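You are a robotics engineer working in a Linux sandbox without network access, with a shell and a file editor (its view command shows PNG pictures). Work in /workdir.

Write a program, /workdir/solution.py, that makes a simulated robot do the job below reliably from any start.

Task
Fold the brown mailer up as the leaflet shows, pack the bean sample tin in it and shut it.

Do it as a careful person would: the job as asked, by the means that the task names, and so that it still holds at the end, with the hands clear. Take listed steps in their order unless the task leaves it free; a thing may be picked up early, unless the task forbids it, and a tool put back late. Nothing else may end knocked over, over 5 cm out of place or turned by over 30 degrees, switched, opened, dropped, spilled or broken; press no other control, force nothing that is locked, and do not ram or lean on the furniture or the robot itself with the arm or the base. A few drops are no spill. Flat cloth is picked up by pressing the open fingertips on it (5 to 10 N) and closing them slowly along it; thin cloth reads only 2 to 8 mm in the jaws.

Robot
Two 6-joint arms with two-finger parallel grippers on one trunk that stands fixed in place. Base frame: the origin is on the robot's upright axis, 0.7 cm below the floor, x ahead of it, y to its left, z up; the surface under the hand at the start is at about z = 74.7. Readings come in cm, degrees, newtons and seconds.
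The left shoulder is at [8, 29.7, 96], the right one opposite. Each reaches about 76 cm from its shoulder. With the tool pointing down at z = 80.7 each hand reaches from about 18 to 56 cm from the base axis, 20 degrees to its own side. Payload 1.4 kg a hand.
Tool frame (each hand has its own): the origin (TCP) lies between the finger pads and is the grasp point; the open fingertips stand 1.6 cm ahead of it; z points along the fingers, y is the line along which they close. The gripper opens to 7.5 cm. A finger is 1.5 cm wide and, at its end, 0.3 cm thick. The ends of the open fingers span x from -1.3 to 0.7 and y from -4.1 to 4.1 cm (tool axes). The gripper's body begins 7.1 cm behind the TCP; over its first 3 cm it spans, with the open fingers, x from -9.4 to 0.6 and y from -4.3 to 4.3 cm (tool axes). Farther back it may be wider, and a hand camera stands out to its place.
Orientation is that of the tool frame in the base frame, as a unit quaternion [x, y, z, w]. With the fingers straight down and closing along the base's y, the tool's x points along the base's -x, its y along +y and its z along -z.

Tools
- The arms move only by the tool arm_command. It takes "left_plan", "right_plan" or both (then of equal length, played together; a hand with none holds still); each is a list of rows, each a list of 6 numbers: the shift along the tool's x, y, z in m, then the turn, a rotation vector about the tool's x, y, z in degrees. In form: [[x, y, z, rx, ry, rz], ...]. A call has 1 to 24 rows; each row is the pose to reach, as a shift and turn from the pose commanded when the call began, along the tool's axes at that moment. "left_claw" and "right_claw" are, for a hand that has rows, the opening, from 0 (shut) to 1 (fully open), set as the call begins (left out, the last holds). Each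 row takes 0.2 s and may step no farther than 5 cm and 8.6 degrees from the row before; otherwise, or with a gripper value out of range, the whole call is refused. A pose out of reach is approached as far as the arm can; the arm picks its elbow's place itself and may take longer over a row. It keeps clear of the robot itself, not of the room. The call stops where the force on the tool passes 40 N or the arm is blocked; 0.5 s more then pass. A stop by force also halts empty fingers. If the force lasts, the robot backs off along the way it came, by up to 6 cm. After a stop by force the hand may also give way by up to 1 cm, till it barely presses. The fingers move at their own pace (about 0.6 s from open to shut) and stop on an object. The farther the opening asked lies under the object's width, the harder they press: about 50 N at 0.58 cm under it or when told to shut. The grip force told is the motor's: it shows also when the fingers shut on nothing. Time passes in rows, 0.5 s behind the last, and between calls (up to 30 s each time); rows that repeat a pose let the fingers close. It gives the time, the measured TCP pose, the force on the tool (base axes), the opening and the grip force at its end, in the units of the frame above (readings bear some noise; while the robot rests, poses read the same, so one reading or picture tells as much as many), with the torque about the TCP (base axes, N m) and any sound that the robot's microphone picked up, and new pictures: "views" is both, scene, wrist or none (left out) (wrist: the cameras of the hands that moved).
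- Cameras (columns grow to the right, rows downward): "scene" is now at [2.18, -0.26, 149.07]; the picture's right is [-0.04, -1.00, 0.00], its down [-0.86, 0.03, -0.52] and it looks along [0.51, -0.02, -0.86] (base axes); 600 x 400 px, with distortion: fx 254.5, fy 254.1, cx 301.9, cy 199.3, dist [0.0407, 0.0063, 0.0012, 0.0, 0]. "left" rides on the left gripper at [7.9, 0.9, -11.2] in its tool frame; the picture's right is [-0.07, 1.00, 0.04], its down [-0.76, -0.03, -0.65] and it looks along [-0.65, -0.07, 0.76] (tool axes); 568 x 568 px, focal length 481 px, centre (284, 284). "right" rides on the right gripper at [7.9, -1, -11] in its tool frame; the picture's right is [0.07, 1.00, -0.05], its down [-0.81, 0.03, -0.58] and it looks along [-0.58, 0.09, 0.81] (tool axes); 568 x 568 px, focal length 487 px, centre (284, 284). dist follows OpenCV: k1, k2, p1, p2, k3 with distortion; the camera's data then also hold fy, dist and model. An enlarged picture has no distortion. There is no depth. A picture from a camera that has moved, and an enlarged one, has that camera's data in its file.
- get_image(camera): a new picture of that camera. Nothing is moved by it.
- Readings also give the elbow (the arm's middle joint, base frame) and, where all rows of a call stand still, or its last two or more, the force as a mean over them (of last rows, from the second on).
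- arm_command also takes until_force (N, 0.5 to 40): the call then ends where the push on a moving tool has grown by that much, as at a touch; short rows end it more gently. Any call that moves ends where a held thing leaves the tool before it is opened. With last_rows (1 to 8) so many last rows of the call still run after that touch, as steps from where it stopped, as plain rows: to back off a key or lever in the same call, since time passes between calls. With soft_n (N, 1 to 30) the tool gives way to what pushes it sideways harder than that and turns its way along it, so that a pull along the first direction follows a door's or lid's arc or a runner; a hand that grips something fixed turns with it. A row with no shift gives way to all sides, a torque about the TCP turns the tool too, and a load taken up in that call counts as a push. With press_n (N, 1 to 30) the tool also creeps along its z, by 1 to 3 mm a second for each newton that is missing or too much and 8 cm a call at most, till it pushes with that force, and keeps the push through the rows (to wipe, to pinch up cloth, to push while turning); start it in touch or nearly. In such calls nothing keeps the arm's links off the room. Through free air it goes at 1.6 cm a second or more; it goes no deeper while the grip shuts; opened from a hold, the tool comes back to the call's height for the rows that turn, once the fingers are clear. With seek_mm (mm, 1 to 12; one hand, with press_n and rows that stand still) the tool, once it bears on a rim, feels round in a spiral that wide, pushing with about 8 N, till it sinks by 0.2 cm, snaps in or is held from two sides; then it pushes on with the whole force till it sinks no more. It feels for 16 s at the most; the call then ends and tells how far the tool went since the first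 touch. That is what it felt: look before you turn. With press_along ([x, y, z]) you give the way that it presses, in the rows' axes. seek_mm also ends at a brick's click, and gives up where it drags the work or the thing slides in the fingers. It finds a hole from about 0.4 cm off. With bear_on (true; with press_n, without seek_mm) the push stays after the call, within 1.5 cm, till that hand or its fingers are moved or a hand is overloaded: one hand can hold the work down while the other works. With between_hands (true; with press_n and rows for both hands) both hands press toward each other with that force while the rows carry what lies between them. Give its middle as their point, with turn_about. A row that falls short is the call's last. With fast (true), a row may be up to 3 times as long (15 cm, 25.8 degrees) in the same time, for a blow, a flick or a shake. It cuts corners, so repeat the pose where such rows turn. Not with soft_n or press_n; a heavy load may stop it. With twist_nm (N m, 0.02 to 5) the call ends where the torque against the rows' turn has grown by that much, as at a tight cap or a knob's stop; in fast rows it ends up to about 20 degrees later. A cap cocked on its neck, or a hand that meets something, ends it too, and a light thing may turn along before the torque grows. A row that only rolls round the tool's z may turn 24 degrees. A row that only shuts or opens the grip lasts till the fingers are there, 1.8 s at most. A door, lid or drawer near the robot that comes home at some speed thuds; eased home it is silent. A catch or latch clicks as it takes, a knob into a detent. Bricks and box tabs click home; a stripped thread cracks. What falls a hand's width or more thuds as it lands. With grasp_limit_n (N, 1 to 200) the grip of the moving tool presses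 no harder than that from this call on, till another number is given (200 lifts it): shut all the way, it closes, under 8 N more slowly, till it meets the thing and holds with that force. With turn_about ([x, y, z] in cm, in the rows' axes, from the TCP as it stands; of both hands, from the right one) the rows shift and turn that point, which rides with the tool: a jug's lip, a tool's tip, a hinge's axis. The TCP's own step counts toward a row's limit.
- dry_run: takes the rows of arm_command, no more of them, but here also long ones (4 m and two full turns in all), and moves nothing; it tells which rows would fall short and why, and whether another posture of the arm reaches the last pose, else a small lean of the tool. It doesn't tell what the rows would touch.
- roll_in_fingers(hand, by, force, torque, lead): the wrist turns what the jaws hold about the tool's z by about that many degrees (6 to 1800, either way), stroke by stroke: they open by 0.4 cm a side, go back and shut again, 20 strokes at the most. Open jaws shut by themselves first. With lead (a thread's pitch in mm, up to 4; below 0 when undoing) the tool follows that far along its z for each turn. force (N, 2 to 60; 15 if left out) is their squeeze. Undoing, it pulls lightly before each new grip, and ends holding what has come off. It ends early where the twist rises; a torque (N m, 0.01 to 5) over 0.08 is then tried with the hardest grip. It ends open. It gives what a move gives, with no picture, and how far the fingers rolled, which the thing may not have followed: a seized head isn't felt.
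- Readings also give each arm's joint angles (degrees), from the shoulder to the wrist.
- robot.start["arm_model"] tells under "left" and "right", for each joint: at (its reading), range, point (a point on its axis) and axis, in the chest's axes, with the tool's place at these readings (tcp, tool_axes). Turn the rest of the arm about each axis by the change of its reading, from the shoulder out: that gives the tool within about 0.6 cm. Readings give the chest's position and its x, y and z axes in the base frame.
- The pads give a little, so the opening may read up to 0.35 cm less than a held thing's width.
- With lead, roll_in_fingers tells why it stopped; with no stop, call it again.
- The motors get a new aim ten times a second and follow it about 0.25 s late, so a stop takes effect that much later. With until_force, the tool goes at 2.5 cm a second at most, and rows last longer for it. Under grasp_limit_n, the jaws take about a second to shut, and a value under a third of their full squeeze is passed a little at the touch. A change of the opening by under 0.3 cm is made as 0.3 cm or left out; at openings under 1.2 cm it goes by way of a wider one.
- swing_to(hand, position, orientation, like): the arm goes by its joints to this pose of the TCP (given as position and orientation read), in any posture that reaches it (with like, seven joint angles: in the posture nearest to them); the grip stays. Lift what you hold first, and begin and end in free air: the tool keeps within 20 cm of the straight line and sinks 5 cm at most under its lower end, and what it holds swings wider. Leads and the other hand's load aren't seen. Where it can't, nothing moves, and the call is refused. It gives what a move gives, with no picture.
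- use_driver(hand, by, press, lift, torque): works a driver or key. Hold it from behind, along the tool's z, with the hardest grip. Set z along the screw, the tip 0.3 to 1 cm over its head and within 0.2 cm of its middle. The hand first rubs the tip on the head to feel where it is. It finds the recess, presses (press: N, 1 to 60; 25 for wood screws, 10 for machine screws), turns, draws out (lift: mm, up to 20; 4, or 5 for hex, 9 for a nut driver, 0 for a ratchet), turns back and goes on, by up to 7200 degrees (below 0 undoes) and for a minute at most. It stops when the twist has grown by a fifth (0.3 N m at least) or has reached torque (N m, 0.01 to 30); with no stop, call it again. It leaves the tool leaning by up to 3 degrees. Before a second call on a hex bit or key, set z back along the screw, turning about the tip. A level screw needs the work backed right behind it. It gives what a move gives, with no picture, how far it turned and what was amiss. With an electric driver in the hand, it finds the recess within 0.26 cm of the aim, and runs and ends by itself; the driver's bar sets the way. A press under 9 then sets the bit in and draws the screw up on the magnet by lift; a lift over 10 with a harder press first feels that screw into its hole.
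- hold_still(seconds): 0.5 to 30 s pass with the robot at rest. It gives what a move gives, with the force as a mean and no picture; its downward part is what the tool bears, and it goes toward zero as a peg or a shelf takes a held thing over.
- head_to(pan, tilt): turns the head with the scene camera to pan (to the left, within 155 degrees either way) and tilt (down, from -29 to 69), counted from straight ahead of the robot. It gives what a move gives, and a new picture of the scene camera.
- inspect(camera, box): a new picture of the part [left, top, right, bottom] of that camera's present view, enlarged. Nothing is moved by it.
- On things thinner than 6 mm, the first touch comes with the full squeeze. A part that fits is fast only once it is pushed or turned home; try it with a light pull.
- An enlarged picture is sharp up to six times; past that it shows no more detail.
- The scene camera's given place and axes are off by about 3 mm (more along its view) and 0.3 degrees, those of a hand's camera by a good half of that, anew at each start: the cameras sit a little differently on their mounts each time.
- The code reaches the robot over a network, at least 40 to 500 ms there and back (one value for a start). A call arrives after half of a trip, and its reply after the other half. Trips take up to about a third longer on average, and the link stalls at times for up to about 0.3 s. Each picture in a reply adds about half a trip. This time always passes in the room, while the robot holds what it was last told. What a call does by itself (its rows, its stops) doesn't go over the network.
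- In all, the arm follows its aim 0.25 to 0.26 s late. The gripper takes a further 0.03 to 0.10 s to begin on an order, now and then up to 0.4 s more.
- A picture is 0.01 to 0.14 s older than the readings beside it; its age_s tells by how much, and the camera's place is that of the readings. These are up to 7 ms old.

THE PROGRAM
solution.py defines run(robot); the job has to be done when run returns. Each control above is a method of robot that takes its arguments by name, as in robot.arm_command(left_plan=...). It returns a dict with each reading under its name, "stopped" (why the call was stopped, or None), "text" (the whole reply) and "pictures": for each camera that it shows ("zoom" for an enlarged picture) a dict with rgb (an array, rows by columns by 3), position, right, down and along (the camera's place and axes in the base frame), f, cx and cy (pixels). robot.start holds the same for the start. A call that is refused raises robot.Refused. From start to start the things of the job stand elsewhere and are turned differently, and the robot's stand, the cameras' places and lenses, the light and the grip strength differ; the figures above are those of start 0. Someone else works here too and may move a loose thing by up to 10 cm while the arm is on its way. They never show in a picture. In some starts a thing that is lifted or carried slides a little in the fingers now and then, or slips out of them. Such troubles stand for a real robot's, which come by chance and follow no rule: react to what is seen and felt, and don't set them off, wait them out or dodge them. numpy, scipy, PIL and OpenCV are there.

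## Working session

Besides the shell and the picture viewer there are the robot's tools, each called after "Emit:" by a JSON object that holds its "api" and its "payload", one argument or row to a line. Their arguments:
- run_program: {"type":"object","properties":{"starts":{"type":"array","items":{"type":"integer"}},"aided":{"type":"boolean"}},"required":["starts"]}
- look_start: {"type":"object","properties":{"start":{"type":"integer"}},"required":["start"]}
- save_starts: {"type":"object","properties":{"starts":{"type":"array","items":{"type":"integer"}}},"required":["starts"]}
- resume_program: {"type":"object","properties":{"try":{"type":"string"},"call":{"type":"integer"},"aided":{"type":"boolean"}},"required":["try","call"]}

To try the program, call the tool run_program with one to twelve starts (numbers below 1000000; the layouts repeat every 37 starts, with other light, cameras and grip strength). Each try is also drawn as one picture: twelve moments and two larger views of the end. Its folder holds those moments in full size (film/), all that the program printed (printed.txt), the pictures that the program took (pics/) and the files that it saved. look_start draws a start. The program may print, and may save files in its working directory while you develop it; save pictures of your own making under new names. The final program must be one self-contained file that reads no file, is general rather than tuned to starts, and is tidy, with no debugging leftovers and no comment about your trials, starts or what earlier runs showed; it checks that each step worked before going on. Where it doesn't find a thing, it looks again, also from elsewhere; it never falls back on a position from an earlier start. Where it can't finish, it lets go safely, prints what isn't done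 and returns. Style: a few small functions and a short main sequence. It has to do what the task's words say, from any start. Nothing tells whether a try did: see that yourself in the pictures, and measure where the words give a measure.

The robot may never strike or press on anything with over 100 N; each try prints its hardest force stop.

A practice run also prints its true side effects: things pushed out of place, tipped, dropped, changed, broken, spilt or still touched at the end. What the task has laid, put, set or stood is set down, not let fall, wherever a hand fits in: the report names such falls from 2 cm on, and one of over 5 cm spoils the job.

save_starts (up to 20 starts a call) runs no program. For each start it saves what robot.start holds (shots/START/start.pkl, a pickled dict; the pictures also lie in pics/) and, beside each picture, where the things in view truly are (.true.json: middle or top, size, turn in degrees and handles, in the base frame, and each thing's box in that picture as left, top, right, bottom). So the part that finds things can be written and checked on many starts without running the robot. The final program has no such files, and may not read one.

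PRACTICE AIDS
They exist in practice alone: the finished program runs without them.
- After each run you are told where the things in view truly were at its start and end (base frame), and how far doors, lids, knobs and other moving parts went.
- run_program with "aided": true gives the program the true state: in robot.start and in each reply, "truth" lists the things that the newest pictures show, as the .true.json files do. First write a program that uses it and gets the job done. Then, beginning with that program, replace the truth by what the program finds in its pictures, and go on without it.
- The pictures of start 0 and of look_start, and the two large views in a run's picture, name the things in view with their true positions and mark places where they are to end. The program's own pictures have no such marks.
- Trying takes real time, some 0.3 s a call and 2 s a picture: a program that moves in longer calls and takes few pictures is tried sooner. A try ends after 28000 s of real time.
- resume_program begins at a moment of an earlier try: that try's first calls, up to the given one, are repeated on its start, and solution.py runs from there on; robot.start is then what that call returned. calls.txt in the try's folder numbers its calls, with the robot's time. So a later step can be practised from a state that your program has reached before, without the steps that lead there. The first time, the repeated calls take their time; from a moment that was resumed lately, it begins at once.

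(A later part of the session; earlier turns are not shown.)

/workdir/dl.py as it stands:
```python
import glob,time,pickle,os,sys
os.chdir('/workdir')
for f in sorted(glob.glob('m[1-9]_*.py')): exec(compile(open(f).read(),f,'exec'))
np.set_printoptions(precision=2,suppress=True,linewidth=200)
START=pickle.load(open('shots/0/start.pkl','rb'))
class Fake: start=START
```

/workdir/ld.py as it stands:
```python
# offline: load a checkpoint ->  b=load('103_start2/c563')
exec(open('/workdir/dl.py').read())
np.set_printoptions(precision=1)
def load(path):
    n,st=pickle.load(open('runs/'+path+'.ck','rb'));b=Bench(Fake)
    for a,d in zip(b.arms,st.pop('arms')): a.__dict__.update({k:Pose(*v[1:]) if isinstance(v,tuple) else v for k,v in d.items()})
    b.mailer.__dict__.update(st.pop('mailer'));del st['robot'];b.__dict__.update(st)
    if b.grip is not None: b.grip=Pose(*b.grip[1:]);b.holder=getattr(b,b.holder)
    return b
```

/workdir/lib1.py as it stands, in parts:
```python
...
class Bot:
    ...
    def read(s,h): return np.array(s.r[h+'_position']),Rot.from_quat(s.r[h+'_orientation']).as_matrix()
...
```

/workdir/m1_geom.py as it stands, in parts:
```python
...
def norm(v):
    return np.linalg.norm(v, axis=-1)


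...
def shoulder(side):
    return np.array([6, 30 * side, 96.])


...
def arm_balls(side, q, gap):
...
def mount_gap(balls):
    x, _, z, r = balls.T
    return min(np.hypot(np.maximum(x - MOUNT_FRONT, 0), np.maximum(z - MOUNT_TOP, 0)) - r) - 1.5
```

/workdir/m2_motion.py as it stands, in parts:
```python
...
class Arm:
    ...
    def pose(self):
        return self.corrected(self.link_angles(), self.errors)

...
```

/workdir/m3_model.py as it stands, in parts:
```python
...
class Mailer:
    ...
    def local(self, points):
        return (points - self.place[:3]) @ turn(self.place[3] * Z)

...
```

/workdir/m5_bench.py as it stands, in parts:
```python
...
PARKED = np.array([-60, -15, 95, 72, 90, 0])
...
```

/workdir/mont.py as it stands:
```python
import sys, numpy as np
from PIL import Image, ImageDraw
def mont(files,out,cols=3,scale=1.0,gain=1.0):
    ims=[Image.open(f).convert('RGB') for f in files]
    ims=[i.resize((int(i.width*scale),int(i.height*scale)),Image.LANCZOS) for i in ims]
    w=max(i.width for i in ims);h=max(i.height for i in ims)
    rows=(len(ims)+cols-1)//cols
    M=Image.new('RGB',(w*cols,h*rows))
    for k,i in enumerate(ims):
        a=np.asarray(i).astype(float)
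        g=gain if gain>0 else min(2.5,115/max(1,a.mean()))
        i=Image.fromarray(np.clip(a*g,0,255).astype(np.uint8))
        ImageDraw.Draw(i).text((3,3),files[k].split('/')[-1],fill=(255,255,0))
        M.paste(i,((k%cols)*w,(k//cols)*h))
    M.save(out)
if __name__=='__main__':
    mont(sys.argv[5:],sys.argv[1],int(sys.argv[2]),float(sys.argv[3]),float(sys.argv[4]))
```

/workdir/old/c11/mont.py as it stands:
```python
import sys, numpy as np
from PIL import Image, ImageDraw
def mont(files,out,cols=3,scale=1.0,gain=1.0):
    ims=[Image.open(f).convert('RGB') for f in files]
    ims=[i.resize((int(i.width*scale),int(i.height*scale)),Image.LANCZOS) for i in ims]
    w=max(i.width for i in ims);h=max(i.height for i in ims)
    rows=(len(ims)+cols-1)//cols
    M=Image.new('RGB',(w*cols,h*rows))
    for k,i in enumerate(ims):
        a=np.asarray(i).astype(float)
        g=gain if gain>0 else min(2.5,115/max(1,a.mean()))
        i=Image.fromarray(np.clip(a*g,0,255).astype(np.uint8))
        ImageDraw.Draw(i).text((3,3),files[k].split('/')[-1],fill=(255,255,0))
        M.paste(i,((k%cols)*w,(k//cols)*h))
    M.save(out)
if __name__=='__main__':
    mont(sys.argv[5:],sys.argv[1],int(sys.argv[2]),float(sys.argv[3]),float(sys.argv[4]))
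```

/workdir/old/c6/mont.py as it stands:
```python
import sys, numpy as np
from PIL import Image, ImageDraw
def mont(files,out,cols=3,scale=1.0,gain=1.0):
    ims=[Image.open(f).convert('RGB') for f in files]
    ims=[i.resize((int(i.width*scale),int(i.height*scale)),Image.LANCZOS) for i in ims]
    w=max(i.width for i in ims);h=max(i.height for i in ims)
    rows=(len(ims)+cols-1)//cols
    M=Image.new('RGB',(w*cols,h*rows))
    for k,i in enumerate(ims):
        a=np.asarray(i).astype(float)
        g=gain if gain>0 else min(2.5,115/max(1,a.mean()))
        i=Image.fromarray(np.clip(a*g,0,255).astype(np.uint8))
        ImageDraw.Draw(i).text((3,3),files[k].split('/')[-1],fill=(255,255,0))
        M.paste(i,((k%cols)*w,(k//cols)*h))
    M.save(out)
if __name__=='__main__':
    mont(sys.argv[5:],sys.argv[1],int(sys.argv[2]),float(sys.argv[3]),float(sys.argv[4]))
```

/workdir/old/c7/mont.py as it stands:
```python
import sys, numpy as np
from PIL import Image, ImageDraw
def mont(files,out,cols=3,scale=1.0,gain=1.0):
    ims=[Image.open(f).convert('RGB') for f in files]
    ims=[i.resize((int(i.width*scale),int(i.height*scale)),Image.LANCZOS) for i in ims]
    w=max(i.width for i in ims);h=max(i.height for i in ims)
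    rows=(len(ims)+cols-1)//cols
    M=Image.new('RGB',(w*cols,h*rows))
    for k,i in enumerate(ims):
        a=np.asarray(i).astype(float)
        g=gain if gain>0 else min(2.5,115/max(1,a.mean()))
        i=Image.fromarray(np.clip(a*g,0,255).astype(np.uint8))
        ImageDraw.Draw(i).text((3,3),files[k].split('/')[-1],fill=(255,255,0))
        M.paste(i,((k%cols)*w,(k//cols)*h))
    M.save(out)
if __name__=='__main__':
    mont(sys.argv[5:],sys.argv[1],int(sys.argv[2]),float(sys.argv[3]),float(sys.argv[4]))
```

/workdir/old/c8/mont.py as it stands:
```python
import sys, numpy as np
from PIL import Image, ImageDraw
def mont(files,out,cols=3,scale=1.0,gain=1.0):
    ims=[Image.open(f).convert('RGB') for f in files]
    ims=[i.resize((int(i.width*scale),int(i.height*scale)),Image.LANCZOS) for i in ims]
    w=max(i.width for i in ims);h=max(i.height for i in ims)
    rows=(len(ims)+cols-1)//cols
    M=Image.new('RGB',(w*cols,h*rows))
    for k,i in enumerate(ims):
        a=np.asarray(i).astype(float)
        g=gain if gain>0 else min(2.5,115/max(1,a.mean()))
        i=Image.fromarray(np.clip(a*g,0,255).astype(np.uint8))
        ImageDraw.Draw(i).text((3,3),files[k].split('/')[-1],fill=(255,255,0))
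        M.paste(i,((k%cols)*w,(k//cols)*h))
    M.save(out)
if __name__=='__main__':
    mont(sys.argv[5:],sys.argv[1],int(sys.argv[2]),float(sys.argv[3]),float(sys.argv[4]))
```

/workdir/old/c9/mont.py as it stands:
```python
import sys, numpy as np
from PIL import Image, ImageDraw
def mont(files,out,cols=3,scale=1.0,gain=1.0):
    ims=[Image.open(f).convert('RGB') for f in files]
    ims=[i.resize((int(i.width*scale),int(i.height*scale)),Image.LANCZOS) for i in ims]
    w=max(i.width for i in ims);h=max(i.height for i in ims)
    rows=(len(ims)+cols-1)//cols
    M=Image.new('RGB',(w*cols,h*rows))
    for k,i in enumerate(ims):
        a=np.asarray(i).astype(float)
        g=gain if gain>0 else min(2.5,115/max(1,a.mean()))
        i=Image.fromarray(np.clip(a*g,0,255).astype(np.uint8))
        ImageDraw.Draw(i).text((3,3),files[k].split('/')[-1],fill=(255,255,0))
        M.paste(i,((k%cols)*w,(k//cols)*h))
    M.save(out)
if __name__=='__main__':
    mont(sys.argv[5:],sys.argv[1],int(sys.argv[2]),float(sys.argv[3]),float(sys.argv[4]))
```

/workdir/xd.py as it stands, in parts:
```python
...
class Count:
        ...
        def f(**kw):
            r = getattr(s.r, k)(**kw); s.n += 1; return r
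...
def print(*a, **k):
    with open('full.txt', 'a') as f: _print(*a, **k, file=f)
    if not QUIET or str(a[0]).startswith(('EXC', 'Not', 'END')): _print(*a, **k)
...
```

```bash
cd /workdir && T=1 VI=1 W=150 ./ft 113 39 "hold the ears" "off" | grep -v cycle | tail -42; echo; VI=1 W=170 ./ft 113 47 "pack the tin" | head -70
```

```text
 579 around r tip [8.9 1.3 1.8] err [-.9 -1.2 0] m58 MOVED [.2 .3 -.1 1.2] Router=87 Rtop=48 Rinner=97 
 580 shut .85 r tip [10.3 1.9 1.9] err [-.2 -.6 .1] m58 MOVED [.3 .3 -.1 1.8] Router=90 Rtop=65 Rinner=115 
 585 drawn .76 l tip [-5.3 -.1 4.7] err [.2 .4 -.1] m34 MOVED [.3 .3 -.1 1.8] front=90 Rtop=70 Rinner=106 LfrontE=92 
 >> stopped in row 5 (right hand): the held thing left the tool; the commanded pose is now the measured one
 601 off 2.95 90.4 91.8 51.6 45.3 67.0 clicks 0
## 608 hold the ears 2323s
## 608 hold the front 2323s
## 608 turn the mailer to face the robot 2323s
 drag [41 10 75.2 -90] [-21 0 .2] [0 0 .3] 1
 LOOK 19 moved [1.6 -.2 5.5] Router=41 | vision 1028 [-.1 0 -0] Rtop -9/33 Rinner 91/54 RbackE 101/88 RfrontE 101/90
## 626 turn the mailer to face the robot 2384s
 drag [41 10 75.2 -90] [-21 0 .2] [0 0 .3] 12
 LOOK 20 moved [1.3 -.1 4.4] | vision 1038 [0 -.1 .1] Router 46/41 Rtop -10/33 Rinner 91/54 RbackE 101/88 RfrontE 101/90
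 646 around r tip [6.5 -8.1 2.8] err [-.2 .1 .1] m58 
 647 pinched .22 r tip [6.3 -7.2 3.2] err [-.4 .4 .3] m60 MOVED [.4 .3 0 -.2] tilt 1 front=71 back=66 
 648 upright r tip [6.1 -6.5 3.1] err [-.7 .1 .1] m54 MOVED [.4 .4 -.1 -.2] front=89 
 LOOK 21 moved [.4 .4 -.2] | vision 624 [.1 -.1 .2] Router 46/42 Rtop -10/33 Rinner 91/54 RbackE 101/87 RfrontE 101/90
 653 notch l tip [-5.9 3.2 6.5] err [0 -.7 .1] m34 front=92 back=72 
 654 notch l tip [-5.9 2.5 6.3] err [0 -.5 0] m34 back=78 
 655 notch l tip [-6 1 5.5] err [-.1 -1.1 -.5] m34 back=92 
 656 notch l tip [-6 1.1 5.4] err [-.1 -.2 -.1] m34 
 657 notch l tip [-6 -.5 4.7] err [-.2 -.2 -.2] m34 back=90 
 658 notch l tip [-6 -.4 4.7] err [-.3 -.1 -.2] m34 
 659 notch l tip [-6.1 -.3 4.8] err [-.3 0 -.1] m34 
 660 notch l tip [-6.1 -.4 4.7] err [-.3 -.1 -.2] m34 
 663 alone l tip [-5.9 -.5 4.7] err [-.1 -.2 -.2] m34 
 LOOK 22 moved [-.1 .1 -0] | vision 870 [.1 -.1 0] Router 48/42 Rtop -9/33 Rinner 91/54 RbackE 100/88 RfrontE 101/90
## 666 roll 2548s
 671 ~ x[-.1 0 0] r tip [15 -1 6.1] err [.1 0 -.1] m48 
 672 ~ x[.2 0 0] r tip [12 -1.4 5.3] err [-.3 -.4 -.1] m48 Router=51 Rtop=43 Rinner=64 
 673 ~ x[.4 0 0] r tip [10 -1.3 4.5] err [-.2 -.3 -.3] m49 Router=67 Rtop=46 Rinner=68 
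 674 push r tip [9.1 -1.3 5.5] err [.1 -.3 -.7] m53 MOVED [-.1 .1 .2 -0] tilt 2 Router=81 Rtop=44 Rinner=67 
 675 push r tip [8.7 -1.7 5] err [.1 -.7 -1.2] m61 MOVED [-.1 .1 .2 -0] tilt 1 
 676 push r tip [8.5 -2.1 4.3] err [.3 -1.1 -1.5] m72 Rinner=75 
 677 push r tip [8.6 -1.6 2.9] err [-.6 -1.1 -.6] m56 Rtop=35 Rinner=94 
 >> stopped in row 3 (right hand): the held thing left the tool; the commanded pose is now the measured one
 679 around r tip [8.9 1.3 1.8] err [-.9 -1.2 0] m59 Router=87 Rtop=45 Rinner=100 
 680 shut .85 r tip [10.4 2.1 1.8] err [-.1 -.4 0] m59 MOVED [.1 .2 -.1 1] Router=90 Rtop=62 Rinner=117 LbackE=96 LfrontE=95 
 >> stopped in row 3 (right hand): the held thing left the tool; the commanded pose is now the measured one
 686 drawn .66 l tip [-5.8 -.3 4.7] err [.1 .2 -.1] m34 MOVED [.1 .2 -.1 1] front=91 back=91 Rtop=69 Rinner=109 
 >> stopped in row 6 (right hand): the held thing left the tool; the commanded pose is now the measured one
 702 off 2.95 91.6 91.8 57.7 35.9 72.1 clicks 0

## 613 pack the tin 2464s
 slide right 0 [71.4 -18.5 73.2 13.4] [71.4 -18.5 76.6] [54 -12 76.6] [54 -12] [-.4 .6 -.7] 1.4 1.6
 LOOK 20 moved [.1 -.1 .1] | vision 760 [-.1 .1 -.1] 
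## 624 pack the tin 2484s
 tin [54.4 -12.1 73.2 14] [54.2 -12.2 73.2 14.3]
 635 put 5.47 r tip [-1 -.4 1.9] err [0 -.4 .3] m18 
 LOOK 21 moved [.1 -.1 -0] | vision 695 [-.1 .1 0] 
## 642 right wing 2524s
## 642 turn the mailer to face the robot 2524s
 drag [41 8 73.2 -90] [-10.5 0 6.5] [10.5 0 6.5] 25
 LOOK 22 moved [1.4 .2 7.9] | vision 681 [0 .1 .1] 
## 662 turn the mailer to face the robot 2567s
 drag [41 8 73.2 -90] [-10.5 0 6.5] [10.5 0 6.5] 25
Trying to turn the mailer to face the robot: the fingers did not land on what they were to slide
 LOOK 23 moved [0 -.1 -.1] | vision 696 [0 .1 .1] 
 plan right wing [1.5 1.2 .8 .5 .3 .2 .2 .1 .1 0 0 0 .4 2.3] [(75, 15, -40), (75, 15, -40), (60, 60, -60)]
 hold [-4 -.5] [.2 .4 -.9] [.1 -.9 -.4] -20 1.0
 696 top r tip [4.9 6.8 12.1] err [-.7 -.4 -0] m22 back=85 lid=-21 Rwing=143 
 LOOK 24 moved [0 -.1 0] back=89 lid=-3 Rwing=75 | vision 617 [0 .1 -0] 
## 703 right wing 2696s
## 703 turn the mailer to face the robot 2696s
 drag [41 8 73.2 -90] [-10.5 0 6.5] [10.5 0 6.5] 11
 LOOK 25 moved [1.6 -.1 9.1] | vision 617 [.1 .1 .2] 
## 721 turn the mailer to face the robot 2748s
 drag [41 8 73.2 -90] [-10.5 0 6.5] [10.5 0 6.5] 11
 LOOK 26 moved [1.1 -.3 -.3] | vision 615 [-.1 0 -.2] 
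 plan right wing [.3 .2 .2 .1 .1 0 .1 .1 1.8 3.5] [(75, 30, -60), (75, 30, -60), (60, 60, -80)]
 hold [-4 -.5] [.7 .2 -.7] [-.5 -.5 -.7] -20 .5
 756 top r tip [5.9 7.4 11.9] err [.4 .3 -.2] m22 back=87 lid=-12 Rwing=160 
 LOOK 27 moved [.1 0 .2] back=89 lid=-4 Rwing=92 | vision 609 [-.1 .1 -.5] Rwing 119/92
## 763 left wing 2880s
 plan left wing [1.5 1.1 .8 .5 .4 .3 .2 .2 .1 .1 .1 0 .3 2.2] [(60, 15, 40), (60, 15, 40), (45, 60, 100)]
 hold [4 -.5] [-.5 .4 -.8] [.7 -.3 -.6] -17 .3
Trying to left wing: the left hand strayed from its way
 LOOK 28 moved [.3 -.4 -.9] back=91 lid=1 Lwing=30 | vision 570 [0 0 .1] Rwing 119/91
## 788 left wing 2969s
 plan left wing [.6 .4 .3 .3 .2 .2 .1 .1 .1 .1 .4 2.2] [(60, 15, 40), (60, 15, 40), (45, 60, 100)]
 hold [4 -.5] [-.5 .4 -.8] [.9 .2 -.4] -17 -.1
 805 top l tip [-6 5.8 12.2] err [-.3 .1 0] m25 back=88 lid=-7 Lwing=150 
 LOOK 29 moved [0 0 -.2] back=89 lid=-2 Lwing=84 | vision 583 [0 0 -.1] Rwing 119/91
## 812 tuck 3058s
## 812 hold the ridge 3058s
 814 ridge l tip [-10.7 1 5.9] err [-.4 -.5 -.6] m57 
 LOOK 30 moved [0 0 .1] | vision 576 [0 0 -.1] Rwing 119/91
 820 pinched .22 r tip [6.8 7.4 22.5] err [0 -.1 .3] m18 
 822 top r tip [6.7 5.6 19] err [-.1 -.4 -.3] m6 back=88 lid=-7 tuck=96 
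 LOOK 31 moved [0 0 .3] back=89 lid=-2 tuck=49 | vision 479 [0 0 -.3] Rwing 119/91
## 828 lid 3131s
 plan tuck [1.7 1.1 1.3 1.3 1.3 1.6 1.8] [(0, 30, 60), (15, 45, -40), (30, 60, -80), (45, 60, -80)]
 839 top r tip [2.1 -5.7 12.9] err [.1 0 .1] m30 back=91 lid=55 tuck=64 Lwing=88 
 LOOK 32 moved [.1 -.1 .4] lid=29 tuck=50 Lwing=84 | vision 303 [0 .1 .1] Rwing 119/91
## 843 lid 3188s
 856 push r tip [-2.6 -3.1 7.7] err [.4 .5 -.2] m70 MOVED [3.4 -.7 -.1 -3.3] lid=79 tuck=52 Lwing=89 
 857 push r tip [-2.5 -3.8 6.9] err [.5 .2 -.5] m58 MOVED [3.4 -.7 -.1 -3.3] lid=86 tuck=48 
 858 push r tip [-2.6 -3.9 7.1] err [.4 1.2 .5] m51 MOVED [3.4 -.7 -.1 -3.3] tuck=42 
 859 push r tip [-2.7 -4.2 7] err [.3 .9 .4] m51 MOVED [3.4 -.7 -.1 -3.3] tuck=36 
 LOOK 33 moved [3.6 -.9 -2.7] lid=55 tuck=42 | vision 355 [.1 0 .2] Rwing 119/91
 LOOK 34 moved [-.1 0 -.2] | vision 355 [.1 0 .2] Rwing 119/91
## 864 lid 3245s
 876 push r tip [-2.4 -3.6 7.3] err [.6 0 -.6] m61 MOVED [2.8 -.4 -.1 -3.1] lid=81 tuck=50 
 877 push r tip [-2.5 -3.8 6.8] err [.5 .1 -.6] m48 MOVED [2.8 -.4 -.1 -3.1] lid=86 
 878 push r tip [-2.5 -3.9 7] err [.5 1.2 .4] m41 MOVED [2.8 -.4 -.1 -3.1] tuck=43 
 879 push r tip [-2.6 -4.2 6.9] err [.4 .9 .3] m41 MOVED [2.8 -.4 -.1 -3.1] tuck=39 
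 LOOK 35 moved [3 -.6 -2.4] lid=56 tuck=42 | vision 336 [0 .1 -.1] tuck 50/42 Rwing 119/91
 LOOK 36 moved [0 -.1 .1] | vision 335 [0 .1 .2] tuck 50/42 Rwing 119/91
## 884 lid 3298s
 896 push r tip [-2.2 -3.7 6.8] err [.8 -.1 -1.1] m52 MOVED [2.2 -.4 -.1 -2.4] lid=84 tuck=51 
 897 push r tip [-2.2 -4 6.8] err [.8 0 -.6] m39 MOVED [2.2 -.4 -.1 -2.4] tuck=48 
 898 push r tip [-2.4 -4 6.9] err [.6 1.1 .3] m32 MOVED [2.2 -.4 -.1 -2.4] tuck=43 
 899 push r tip [-2.5 -4.4 6.9] err [.5 .7 .3] m32 MOVED [2.2 -.4 -.1 -2.4] front=91 lid=87 tuck=37 
```

```bash
cd /workdir && T=1 VI=1 W=150 ./ft 113 39 "## 486" "cycle" | head -28 | tail -14; grep -B8 "## 486" runs/113_start39/full.txt | grep LOOK; echo; T=1 W=150 ./ft 113 47 "## 843" "LOOK"; echo; W=150 ./ft 113 47 "## 471" "## 613" | grep "LOOK\|^##\|drag"; echo;  T=1 W=150 ./ft 113 51 "## 714" "LOOK"; for s in 37 42 44 45 46 49 50 53; do echo -n "$s: "; T=1 ./ft 113 $s "fold the tuck" | awk '/^##/{o=""} /~ x|push/{for(i=1;i<=NF;i++) if($i~/^(lid|tuck)=|MOVED/) o=o" "$i; o=o";"} /pressed/{print p} /LOOK/{if(o!="")p=o}' | sed 's/lid=//g;s/ tuck=/\//g'; done
```

```text
 502 ~ x[.2 0 0] r tip [12 -2.7 5.6] err [-.1 -.7 -.2] m50 Router=77 Rtop=88 Rinner=9 
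 503 ~ x[-.3 0 0] r tip [13.3 -2.7 5.3] err [.5 -.7 -.3] m49 Router=65 Rtop=100 Rinner=7 
 503 out r tip [13.3 -2.7 5.3] err [.5 -.7 -.3] m49 Router=65 Rtop=100 Rinner=7 
 504 creased r tip [16.9 -2.1 6.4] err [.1 -.1 -.1] m45 Router=50 Rtop=51 Rinner=2 
 506 ~ x[-.1 0 0] r tip [16.5 -1.1 6.6] err [.1 -.1 -.1] m40 
 507 ~ x[.1 0 0] r tip [13.1 -1 6.8] err [-.1 0 .2] m40 Router=67 Rtop=55 
 508 ~ x[.7 0 0] r tip [10.1 -1.1 7.1] err [-.7 -.1 .8] m42 Router=79 Rtop=60 
 509 push r tip [8.9 -1 6.9] err [-.1 0 .7] m47 Router=90 Rtop=56 
 510 push r tip [8.4 -1 6.4] err [-.2 0 .2] m55 Rtop=68 Rinner=7 
 511 push r tip [8.2 -1.2 5.6] err [0 -.2 -.2] m68 Rtop=72 Rinner=22 
 512 push r tip [8.4 -1 3.3] err [-.8 -.5 -.2] m60 Rinner=56 
 513 around r tip [9 2.1 1.9] err [-.8 -.4 .1] m55 Rinner=73 
 514 shut .85 r tip [10.3 2.6 2] err [-.2 .1 .2] m55 MOVED [.3 .3 -.1 1.4] front=91 Rtop=68 Rinner=112 LfrontE=97 
 516 cycle 1.13 91.3 90.3 89.8 69.8 107.4 clicks 0
  LOOK 14 moved [0.1 0.1 0.4] lid=-12  | vision 948 [-0.1 -0.1 -0.4] RbackE 98/88

## 843 lid 3188s
 848 ~ x[0 .1 .1] r tip [-2.8 -4.1 17.4] err [.2 -.1 -.1] m67 lid=42 tuck=54 Lwing=87 
 849 ~ x[0 .2 -.1] r tip [-2.8 -4.8 14.1] err [.2 -.1 .2] m70 lid=50 tuck=75 Lwing=88 
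 850 ~ x[0 -.4 -.5] r tip [-2.7 -3.3 13.2] err [.3 .6 .5] m70 MOVED [1.8 -.4 -.1 -2.2] lid=54 tuck=74 Lwing=88 
 851 ~ x[0 -.6 -.5] r tip [-2.6 -3.2 12.2] err [.4 .3 0] m70 MOVED [2.2 -.4 -.1 -2.5] lid=58 tuck=74 Lwing=88 
 852 ~ x[0 -.8 -.4] r tip [-2.6 -3.1 11.4] err [.4 .2 -.2] m70 MOVED [2.6 -.5 -.1 -2.5] lid=61 tuck=74 Lwing=88 
 853 ~ x[0 -1.1 -.2] r tip [-2.5 -3.2 10.4] err [.5 .3 -.1] m69 MOVED [2.8 -.6 -.1 -2.5] lid=65 tuck=74 Lwing=88 
 854 ~ x[0 -1.4 -.2] r tip [-2.6 -3.3 9.4] err [.4 .4 -0] m68 MOVED [3 -.7 -.1 -2.7] lid=68 tuck=74 Lwing=88 
 855 ~ x[0 -1.7 -.2] r tip [-2.6 -3.6 8.4] err [.4 .3 0] m67 MOVED [3 -.7 -.1 -2.7] lid=73 tuck=69 Lwing=89 
 856 push r tip [-2.6 -3.1 7.7] err [.4 .5 -.2] m70 MOVED [3.4 -.7 -.1 -3.3] lid=79 tuck=52 Lwing=89 
 857 push r tip [-2.5 -3.8 6.9] err [.5 .2 -.5] m58 MOVED [3.4 -.7 -.1 -3.3] lid=86 tuck=48 
 858 push r tip [-2.6 -3.9 7.1] err [.4 1.2 .5] m51 MOVED [3.4 -.7 -.1 -3.3] tuck=42 
 859 push r tip [-2.7 -4.2 7] err [.3 .9 .4] m51 MOVED [3.4 -.7 -.1 -3.3] tuck=36 
 LOOK 33 moved [3.6 -.9 -2.7] lid=55 tuck=42 

## 471 roll 2017s
 LOOK 14 moved [0 .2 .6] back=88 Rtop=91 Rinner=89 LbackE=93 LfrontE=94 
## 512 lock the left wall 2140s
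## 512 left outer 2140s
## 512 hold the side 2140s
## 512 turn the mailer to face the robot 2140s
 drag [41 8 73.2 -90] [-14 0 .3] [10.5 0 6.5] 24
 LOOK 15 moved [2 .4 7.9] front=90 
## 530 turn the mailer to face the robot 2185s
 drag [41 8 73.2 -90] [-14 0 .3] [10.5 0 6.5] 24
 LOOK 16 moved [1.9 .2 7.6] 
 LOOK 17 moved [.1 .3 .1] 
 LOOK 18 moved [.1 .2 .2] Louter=42 Ltop=1 Linner=1 
## 567 roll 2313s
 LOOK 19 moved [0 -.1 .1] back=89 Ltop=92 Linner=88 
## 613 pack the tin 2464s

## 714 lid 2559s
 719 ~ x[0 0 -.1] r tip [-3 -4.2 17.1] err [0 0 .1] m57 lid=43 
 720 ~ x[0 .1 .2] r tip [-2.9 -4.7 13.5] err [.1 -.1 -.3] m64 lid=53 tuck=76 
 721 ~ x[0 .3 .5] r tip [-3 -4 12.3] err [0 -.2 -.3] m66 lid=55 tuck=94 
 722 ~ x[0 .3 .3] r tip [-3 -3.4 12.2] err [0 0 .2] m67 back=90 lid=55 tuck=104 
 723 ~ x[0 .1 .2] r tip [-3 -3 11.6] err [0 .2 .2] m68 back=90 lid=57 tuck=112 
 724 ~ x[0 -.2 -0] r tip [-3 -3.1 10.6] err [0 .3 .2] m70 back=90 lid=62 tuck=115 
 725 ~ x[0 -.5 -.2] r tip [-2.9 -3.2 9.5] err [.1 .4 .2] m71 back=90 lid=64 tuck=114 
 726 ~ x[0 -1 -.7] r tip [-2.9 -3.3 8.8] err [.1 .6 .6] m70 back=90 lid=67 tuck=114 
 727 push r tip [-3.1 -2.7 8.5] err [-.1 .8 .7] m61 back=90 lid=71 tuck=123 
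 728 push r tip [-3 -2.9 8.8] err [0 1 1.5] m46 
Trying to lid: the right fingers slid off the card
 LOOK 28 moved [-.1 -.1 0] back=91 lid=74 tuck=101 
37:  42/55; 48/77; 49/93; 50/102; 51/108; 57/111; 63/110; 67/108; 75/100; 86/93; 89/90;;
42:  42/55; 47/78; 48/94; 51/101; 52/108; 54/111; 57/113; 67/108; 76/100; 84/95; 88/91;;
44:  43/56; 49/78; 51/96; 52/106; 54/109; 58/115; 63/116; 65/116; 71/114; 81/103; 84/95; 88/91;
45:  44/53; 49/78; 51/96; 52/105; 53/109; 58/113; 63/114; 67/112; 77/100; 86/93; 89/90;;
46:  39/53; 47/77; 48/93; 50/102; 52/105; 54/112; 58/114; 65/112; 74/100; 85/94; 89/91;;
49:  44/52; 49/78; 52/94; 53/104; 54/111; 59/116; 59/117; 62/117; 73/112; 83/96; 88/91;;
50:  43/53; 48/76; 50/92; 51/102; 54/106; 53/112; 57/115; 64/114; 74/103; 85/94; 89/91;;
53:  MOVED 40/52; MOVED 46/75; MOVED 48/91; MOVED 50/100; MOVED 51/105; MOVED 51/112; MOVED 56/114; MOVED 65/109; MOVED 72/102; MOVED 84/95; MOVED 88/91; MOVED;
```

```bash
cd /workdir && ls runs/113_start47/pics/*zoom.png | tail -12 | tr '\n' ' '; f=$(ls runs/113_start47/pics/*zoom.png | tail -9 | head -4); python mont.py /tmp/a.png 2 1 1.3 $f; for d in runs/107_* runs/110_* runs/113_*; do sed -n '/^bias/,$p' $d/full.txt | grep -A2 "drag" | grep "drag\|LOOK\|Trying" | sed 's/\] [a-zA-Z|].*/]/; s/  */ /g' | tr '\n' ' ' | sed "s|^|${d#runs/} |; s/$/\n/"; done; python - <<'E'
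import pickle,numpy as np
np.set_printoptions(precision=0,suppress=True)
for r in '113_start38','113_start37':
  L=pickle.load(open('/workdir/runs/%s/log.pkl'%r,'rb'))
  for i,l in enumerate(L):
    if not l[1]: print(r,[x for x in L[:i] if x[0]==l[0]][-1][2],l[2],l[3])
E
VI=1 ./ft 113 42 "## 35" "Trying" | tail -8
```

```text
runs/113_start47/pics/794_zoom.png runs/113_start47/pics/818_zoom.png runs/113_start47/pics/844_zoom.png runs/113_start47/pics/868_zoom.png runs/113_start47/pics/871_zoom.png runs/113_start47/pics/885_zoom.png runs/113_start47/pics/900_zoom.png runs/113_start47/pics/920_zoom.png runs/113_start47/pics/921_zoom.png runs/113_start47/pics/941_zoom.png runs/113_start47/pics/942_zoom.png runs/113_start47/pics/961_zoom.png 107_start0  drag [ 41. 2. 74.8 -90. ] [-14. 0. 0.3] [10.5 -0. 6.5] 24  LOOK 15 moved [1. 0.1 1.3] 
107_start10  drag [ 42. 8. 73.7 -90. ] [-21. -0. 0.6] [0. 0. 0.3] 17  LOOK 9 moved [ 0.2 -0.1 1.6] 
107_start12  drag [ 41. 2. 73.4 -90. ] [-14. 0. 0.3] [10.5 0. 6.5] 24  LOOK 15 moved [-0.4 -0.1 -0.8] 
107_start17  drag [ 41. 2. 74.3 -90. ] [-14. 0. 0.3] [10.5 -0. 6.5] 19  LOOK 23 moved [-0.2 -0.2 -2.7] 
107_start18  drag [ 41. 2. 74.6 -90. ] [-21. -0. 0.4] [0. 0. 0.3] 17  LOOK 9 moved [ 0.8 -0.3 1.6] 
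107_start2  drag [ 41. 10. 74.5 -90. ] [-21. -0. 0.5] [0. 0. 0.3] 11  LOOK 13 moved [ 0.4 -0.2 1.4]  drag [ 41. 10. 74.5 -90. ] [-21. -0. 0.3] [0. 0. 0.3] 16  LOOK 24 moved [ 0.6 -0.2 0.8] | vision 1051 [-0.1 0.1 -0.1] 
107_start4  drag [ 41. 2. 74.5 -90. ] [-21. 0. 0.4] [0. 0. 0.3] 17  LOOK 17 moved [ 0.6 -0.5 2.1] 
107_start6  drag [ 41. 2. 73.8 -90. ] [-21. -0. 0.5] [0. 0. 0.3] 14  LOOK 12 moved [ 1.1 -0.5 3. ] 
107_start8  drag [ 41. 0. 73.5 -90. ] [-21. -0. 0.4] [0. 0. 0.3] 17  LOOK 10 moved [ 0.6 -0.3 2.3]  drag [ 41. 0. 73.5 -90. ] [-14. 0. 0.3] [10.5 0. 6.5] 24  LOOK 20 moved [-0.2 0. -0.2] 
110_start12  drag [ 41. 2. 73.4 -90. ] [-14. -0. 0.4] [10.5 0. 6.5] 24  LOOK 15 moved [-0.2 0.1 0.1] | vision 914 [-0. 0. -0.1]  
110_start18  drag [ 41. 2. 74.6 -90. ] [-21. 0. 0.7] [0. 0. 0.3] 17  LOOK 9 moved [0.8 0.1 3.3] 
110_start3  drag [ 41. 1. 75. -90.] [-21. -0. 0.7] [0. 0. 0.3] 16  LOOK 9 moved [ 0.2 -0.1 1.3] 
110_start7  drag [ 41. -2. 73.8 -90. ] [-14. 0. 0.3] [ 7. -0. 0.3] 26  LOOK 7 moved [-0.2 0.3 1.6] 
113_start37  drag [ 42. -7. 74.7 -93. ] [-21. -0. 0.4] [0. 0. 0.3] 23  LOOK 9 moved [-0. -0.1 0.6] 
113_start39  drag [ 41. 10. 75.2 -90. ] [-21. -0. 0.7] [0. 0. 0.3] 14  LOOK 9 moved [ 0.4 -0.2 0.8]  drag [ 41. 10. 75.2 -90. ] [-21. 0. 0.2] [0. 0. 0.3] 1  LOOK 19 moved [ 1.6 -0.2 5.5]  drag [ 41. 10. 75.2 -90. ] [-21. 0. 0.2] [0. 0. 0.3] 12  LOOK 20 moved [ 1.3 -0.1 4.4] | vision 1038 [-0. -0.1 0.1] 
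113_start42  drag [ 41. 2. 74.6 -90. ] [-10.5 0. 6.5] [10.5 -0. 6.5] 25  LOOK 20 moved [0.5 0.2 0.9] | vision 755 [ 0. 0.1 -0.1]  
113_start46  drag [ 41. 2. 73.1 -90. ] [-14. 0. 0.3] [7. 0. 0.3] 26  LOOK 5 moved [-1.1 0.2 -4.9] | vision 1323 [-0. -0. -0.1]  
113_start47  drag [ 41. 8. 73.2 -90. ] [-14. 0. 0.3] [10.5 -0. 6.5] 24  LOOK 15 moved [2. 0.4 7.9]  drag [ 41. 8. 73.2 -90. ] [-14. 0. 0.3] [10.5 -0. 6.5] 24  LOOK 16 moved [1.9 0.2 7.6] | vision 860 [-0.2 0.1 -0.1]   drag [ 41. 8. 73.2 -90. ] [-10.5 0. 6.5] [10.5 -0. 6.5] 25  LOOK 22 moved [1.4 0.2 7.9] | vision 681 [0. 0.1 0.1]   drag [ 41. 8. 73.2 -90. ] [-10.5 0. 6.5] [10.5 -0. 6.5] 25 Trying to turn the mailer to face the robot: the fingers did not land on what they were to slide  LOOK 23 moved [-0. -0.1 -0.1] | vision 696 [0. 0.1 0.1]   drag [ 41. 8. 73.2 -90. ] [-10.5 0. 6.5] [10.5 -0. 6.5] 11  LOOK 25 moved [ 1.6 -0.1 9.1] | vision 617 [0.1 0.1 0.2]   drag [ 41. 8. 73.2 -90. ] [-10.5 0. 6.5] [10.5 -0. 6.5] 11  LOOK 26 moved [ 1.1 -0.3 -0.3] | vision 615 [-0.1 -0. -0.2]  
113_start49  drag [ 41. 2. 74.2 -90. ] [-21. 0. 0.2] [0. 0. 0.3] 17  LOOK 11 moved [ 0.8 -0.3 3.2] 
113_start51  drag [ 41. 2. 74.9 -90. ] [-14. 0. 0.3] [10.5 0. 6.5] 24  LOOK 15 moved [ 0.3 -0.6 1.6] 
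113_start53  drag [ 41. 8. 75.1 -90. ] [-14. 0. 0.4] [10.5 0. 6.5] 24  LOOK 15 moved [-0.4 0. 0.3] 
113_start38 [ 29. -22. 142.  46. 108.  -9.] [ 21. -19. 141.  46. 101.  -5.] [-37.   3. 134.  54.  54.  33.]
113_start37 [-14. -32. 128.  20. 104.  -9.] [ 21. -50. 145.  32. 109.  -0.] [ 30. -23. 135.  24. 101.   5.]
 LOOK 7 moved [.3 0 .8] Router=42 Rtop=1 Rinner=1 | vision 763 [0 0 .2] 
## 372 left back ear 1335s
## 372 hold the front 1335s
 LOOK 8 moved [-.1 -.1 -.4] front=52 | vision 1195 [.1 .1 .2] 
 382 around r tip [6.8 -8.1 2.6] err [.1 .1 0] m42 
 383 pinched .23 r tip [6.4 -7.2 3.1] err [-.4 .4 .3] m43 MOVED [.3 .2 .1 -0] tilt 1 front=69 Louter=0 
 >> stopped in row 3 (right hand): the force on the tool passed its limit at 40 N (the readings are from after the stop); the commanded pose is now the measured one
Trying to hold the front: the right hand was stopped
```

View /tmp/a.png

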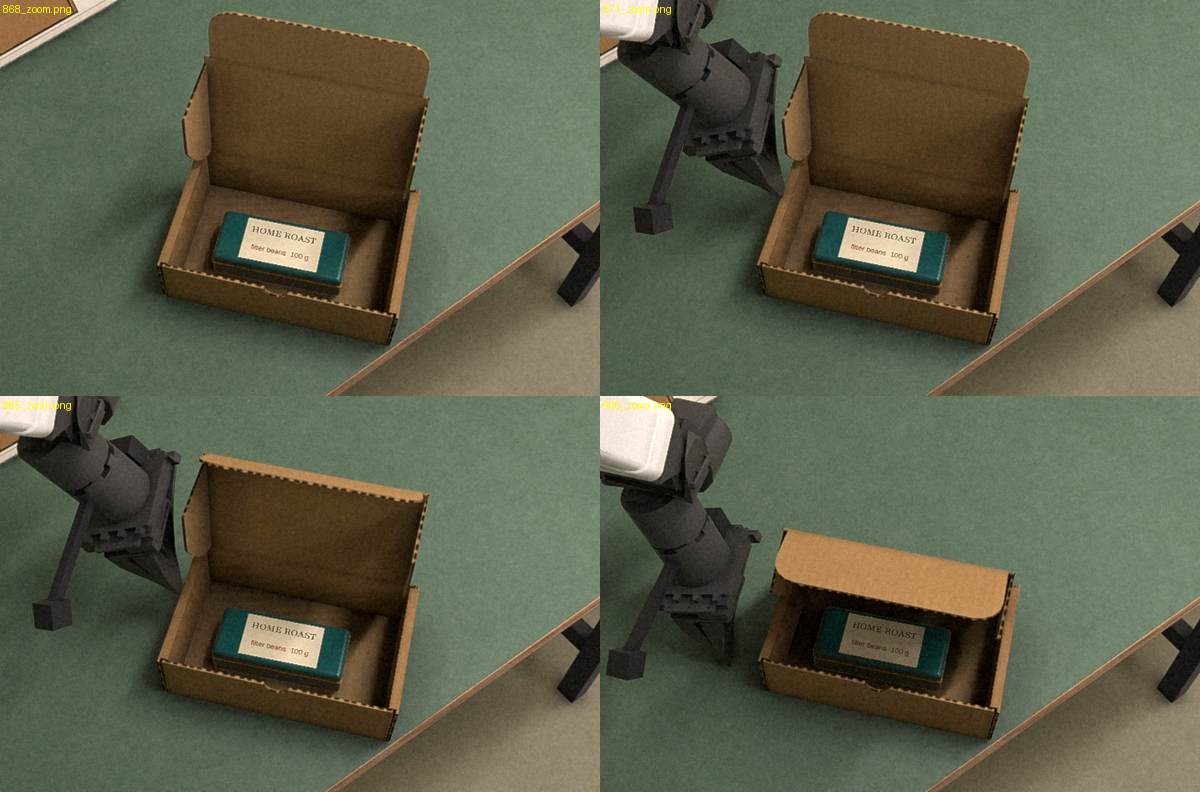

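```bash
cd /workdir && cat > t9.py <<'E'
exec(open('ld.py').read())
import glob
for r in sorted(glob.glob('runs/11[03]_*')):
    o=''
    for n in sorted(int(f.split('/c')[1][:-3]) for f in glob.glob(r+'/c[5-9]??.ck')):
        b=load(r[5:]+'/c%d'%n)
        if b.held=='ridge': o+=str(b.mailer.local(b.holder.pose().p)*[-b.holder.side,1,1])
    if o: print(r[5:],o[:80])
for q in [21,-19,141,46,101,-5],[21,-50,145,32,109,0],[29,-22,142,46,108,-9],PARKED:
    B=arm_balls(1,np.array(q,float),0)[:41]; d=norm(B[:,:3]-shoulder(1),axis=1)-B[:,3]; print(d.min().round(1),B[d.argmin()]-[*shoulder(1),0],mount_gap(B).round(1))
E
python t9.py; for d in runs/110_* runs/113_*; do grep "top [lr].*wing=\|Trying.*wing\|LOOK.*wing=" $d/full.txt | sed 's/| vision.*//' | grep -o "[RL]wing=[0-9]*\|strayed" | sed 's/wing=//' | tr '\n' ' ' | sed "s|^|${d#runs/} |; s/$/\n/"; done; T=1 ./ft 113 47 "## 763" "LOOK";  T=1 ./ft 113 37 "## 619" "LOOK"
```

```text
110_start11 [10.3  1.2  6.5][10.3  1.2  6.5]
110_start12 [10.4  1.1  6.4][10.4  1.   6.3]
110_start13 [10.4  0.8  6.4][10.5  0.9  6.4]
110_start15 [10.4  0.9  6. ][10.4  0.9  6. ]
110_start18 [10.2  1.   6.4][10.2  1.   6.4]
110_start3 [10.3  0.8  6.3][10.3  0.8  6.3]
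110_start5 [10.3  0.9  6.5][10.2  0.9  6.5]
110_start7 [10.4  1.1  6.5][10.4  1.1  6.5]
113_start37 [10.6  1.3  6.3][10.5  1.2  6.3]
113_start42 [10.4  1.3  6.5][10.5  1.2  6.5]
113_start44 [10.4  1.1  6.5][10.3  1.   6.5]
113_start45 [10.5  0.8  6.3][10.6  0.9  6.3]
113_start46 [10.3  1.2  6.2][10.3  1.2  6.2]
113_start47 [10.9  1.2  6.1][14.9 -4.6  0.1][15.3 -8.9  0.1][ 15.2 -12.2  -0.1]
113_start49 [10.7  1.4  6.6][10.8  1.3  6.5]
113_start50 [10.5  1.1  6.4][10.5  1.1  6.4]
113_start51 [10.3  0.9  6.6][10.2  1.   6.6]
113_start53 [10.3  1.   6.2][10.3  1.1  6.3]
110_start11 R165 R92 L162 L90 
110_start12 R167 R91 L161 L89 
110_start13 R167 R93 L164 L92 
110_start15 R166 R93 L155 L87 
110_start18 R163 R92 L165 L92 
110_start3 R172 R95 L157 L89 
110_start5 R170 R94 L163 L91 
110_start7 R167 R92 L162 L90 
113_start37 R157 R88 strayed L28 L154 L87 
113_start42 R168 R95 L161 L92 
113_start44 R171 R96 L164 L93 
113_start45 R167 R94 L163 L91 
113_start46 R166 R92 L161 L90 
113_start47 R143 R75 R160 R92 strayed L30 L150 L84 L88 L84 
113_start49 R169 R94 L163 L90 
113_start50 R169 R94 L158 L90 
113_start51 R168 R94 L168 L92 
113_start53 R160 R89 L162 L91 
## 763 left wing 2880s
 plan left wing [1.5 1.1 .8 .5 .4 .3 .2 .2 .1 .1 .1 0 .3 2.2] [(60, 15, 40), (60, 15, 40), (45, 60, 100)]
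 hold [4 -.5] [-.5 .4 -.8] [.7 -.3 -.6] -17 .3
 770 ~ x[0 -.1 0] l tip [-13.8 8.8 11.9] err [0 .1 -0] m27 
 771 ~ x[-.2 .4 .2] l tip [-13.8 6.3 11.9] err [.2 -.6 -.2] m27 back=91 lid=3 Lwing=10 
 772 ~ x[-.3 .6 -0] l tip [-13.7 5.3 12.3] err [.1 -.2 .2] m27 back=91 lid=9 Lwing=13 
 773 ~ x[-.3 .3 -.2] l tip [-13.4 4.7 12.3] err [-.1 .2 .2] m27 back=91 lid=13 Lwing=15 
 774 ~ x[-.2 -.1 -.6] l tip [-12.7 4.2 12.6] err [-.1 .5 .4] m27 back=91 lid=14 Lwing=24 
 775 ~ x[.1 -.8 -1] l tip [-12.1 4 12.7] err [-.4 .8 .5] m27 back=91 lid=14 Lwing=33 
 776 ~ x[.7 -1.9 -1.4] l tip [-11.3 4.2 12.8] err [-.6 1.3 .5] m27 back=91 lid=14 Lwing=37 
 777 ~ x[1.5 -3 -1.8] l tip [-10.6 4.8 12.9] err [-.9 1.9 .4] m28 back=91 lid=14 Lwing=34 
 778 ~ x[2.6 -3.5 -2.4] l tip [-10.3 5 13.2] err [-1.7 1.8 .7] m35 back=91 lid=14 Lwing=36 
 779 ~ x[3.5 -3.5 -2.9] l tip [-9.7 5.4 13.1] err [-2.1 1.6 .5] m36 back=91 lid=14 Lwing=37 
 780 ~ x[3.5 -3.5 -3.4] l tip [-9.1 6.1 13.1] err [-2.4 1.5 .6] m29 MOVED [.3 -.4 -.1 -.7] back=91 lid=14 Lwing=63 
Trying to left wing: the left hand strayed from its way
 LOOK 28 moved [.3 -.4 -.9] back=91 lid=1 Lwing=30 
## 619 left wing 2404s
 plan left wing [1.5 1.2 .7 .5 .3 .2 .2 .1 .1 0 0 0 .4 2.3] [(75, 15, 40), (75, 15, 40), (60, 60, 60)]
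 hold [4 -.5] [-.2 .4 -.9] [.4 -.8 -.5] -20 1.0
 LIMIT right [-18.8 -40.5 93.6 58.5 85.2 -2.1]
 626 ~ x[-.1 0 .1] l tip [-13.7 9.3 11.6] err [.1 0 -.1] m21 back=89 
 627 ~ x[-.3 .6 .4] l tip [-13.7 6.8 11.7] err [.3 -.6 -.4] m21 back=91 lid=-4 Lwing=11 
 628 ~ x[-.3 .7 .6] l tip [-13.7 6 12] err [0 -.1 -.2] m21 back=91 lid=0 Lwing=17 
 629 ~ x[-.6 .7 .1] l tip [-13 5.2 12.8] err [.3 0 .5] m22 back=91 lid=6 Lwing=22 
 630 ~ x[-.5 .2 -.3] l tip [-12.6 4.9 12.9] err [-.1 .5 .4] m23 back=91 lid=7 Lwing=26 
 631 ~ x[-.2 -.8 -.7] l tip [-12 5.1 13.1] err [-.3 1.2 .5] m24 back=91 lid=8 Lwing=27 
 632 ~ x[.3 -1.9 -1.1] l tip [-11.2 5.1 13.2] err [-.6 1.4 .4] m25 back=91 lid=8 tuck=-3 Lwing=37 
 633 ~ x[1.1 -3 -1.2] l tip [-10.4 5.6 13] err [-.9 1.9 .1] m26 back=91 lid=9 tuck=-4 Lwing=35 
 634 ~ x[2.2 -3.5 -1.1] l tip [-10.1 5.9 12.9] err [-1.6 1.8 -0] m27 back=91 lid=9 tuck=-4 Lwing=37 
 635 ~ x[3.3 -3.5 -1.1] l tip [-9.4 6.6 12.8] err [-1.8 1.9 -0] m28 back=91 lid=8 tuck=-3 Lwing=38 
 636 ~ x[3.5 -3.5 -1.1] l tip [-9.1 7.3 12.6] err [-2.4 1.9 -.1] m29 MOVED [.4 -.5 -.1 -2.6] back=91 lid=8 Lwing=59 
Trying to left wing: the left hand strayed from its way
 LOOK 21 moved [.4 -.5 -2.4] back=91 lid=1 Lwing=28 Traceback (most recent call last):
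  File "/workdir/t9.py", line 10, in <module>
    B=arm_balls(1,np.array(q,float),0)[:41]; d=norm(B[:,:3]-shoulder(1),axis=1)-B[:,3]; print(d.min().round(1),B[d.argmin()]-[*shoulder(1),0],mount_gap(B).round(1))
                                               ~~~~^^^^^^^^^^^^^^^^^^^^^^^^^^^^
TypeError: norm() got an unexpected keyword argument 'axis'
```

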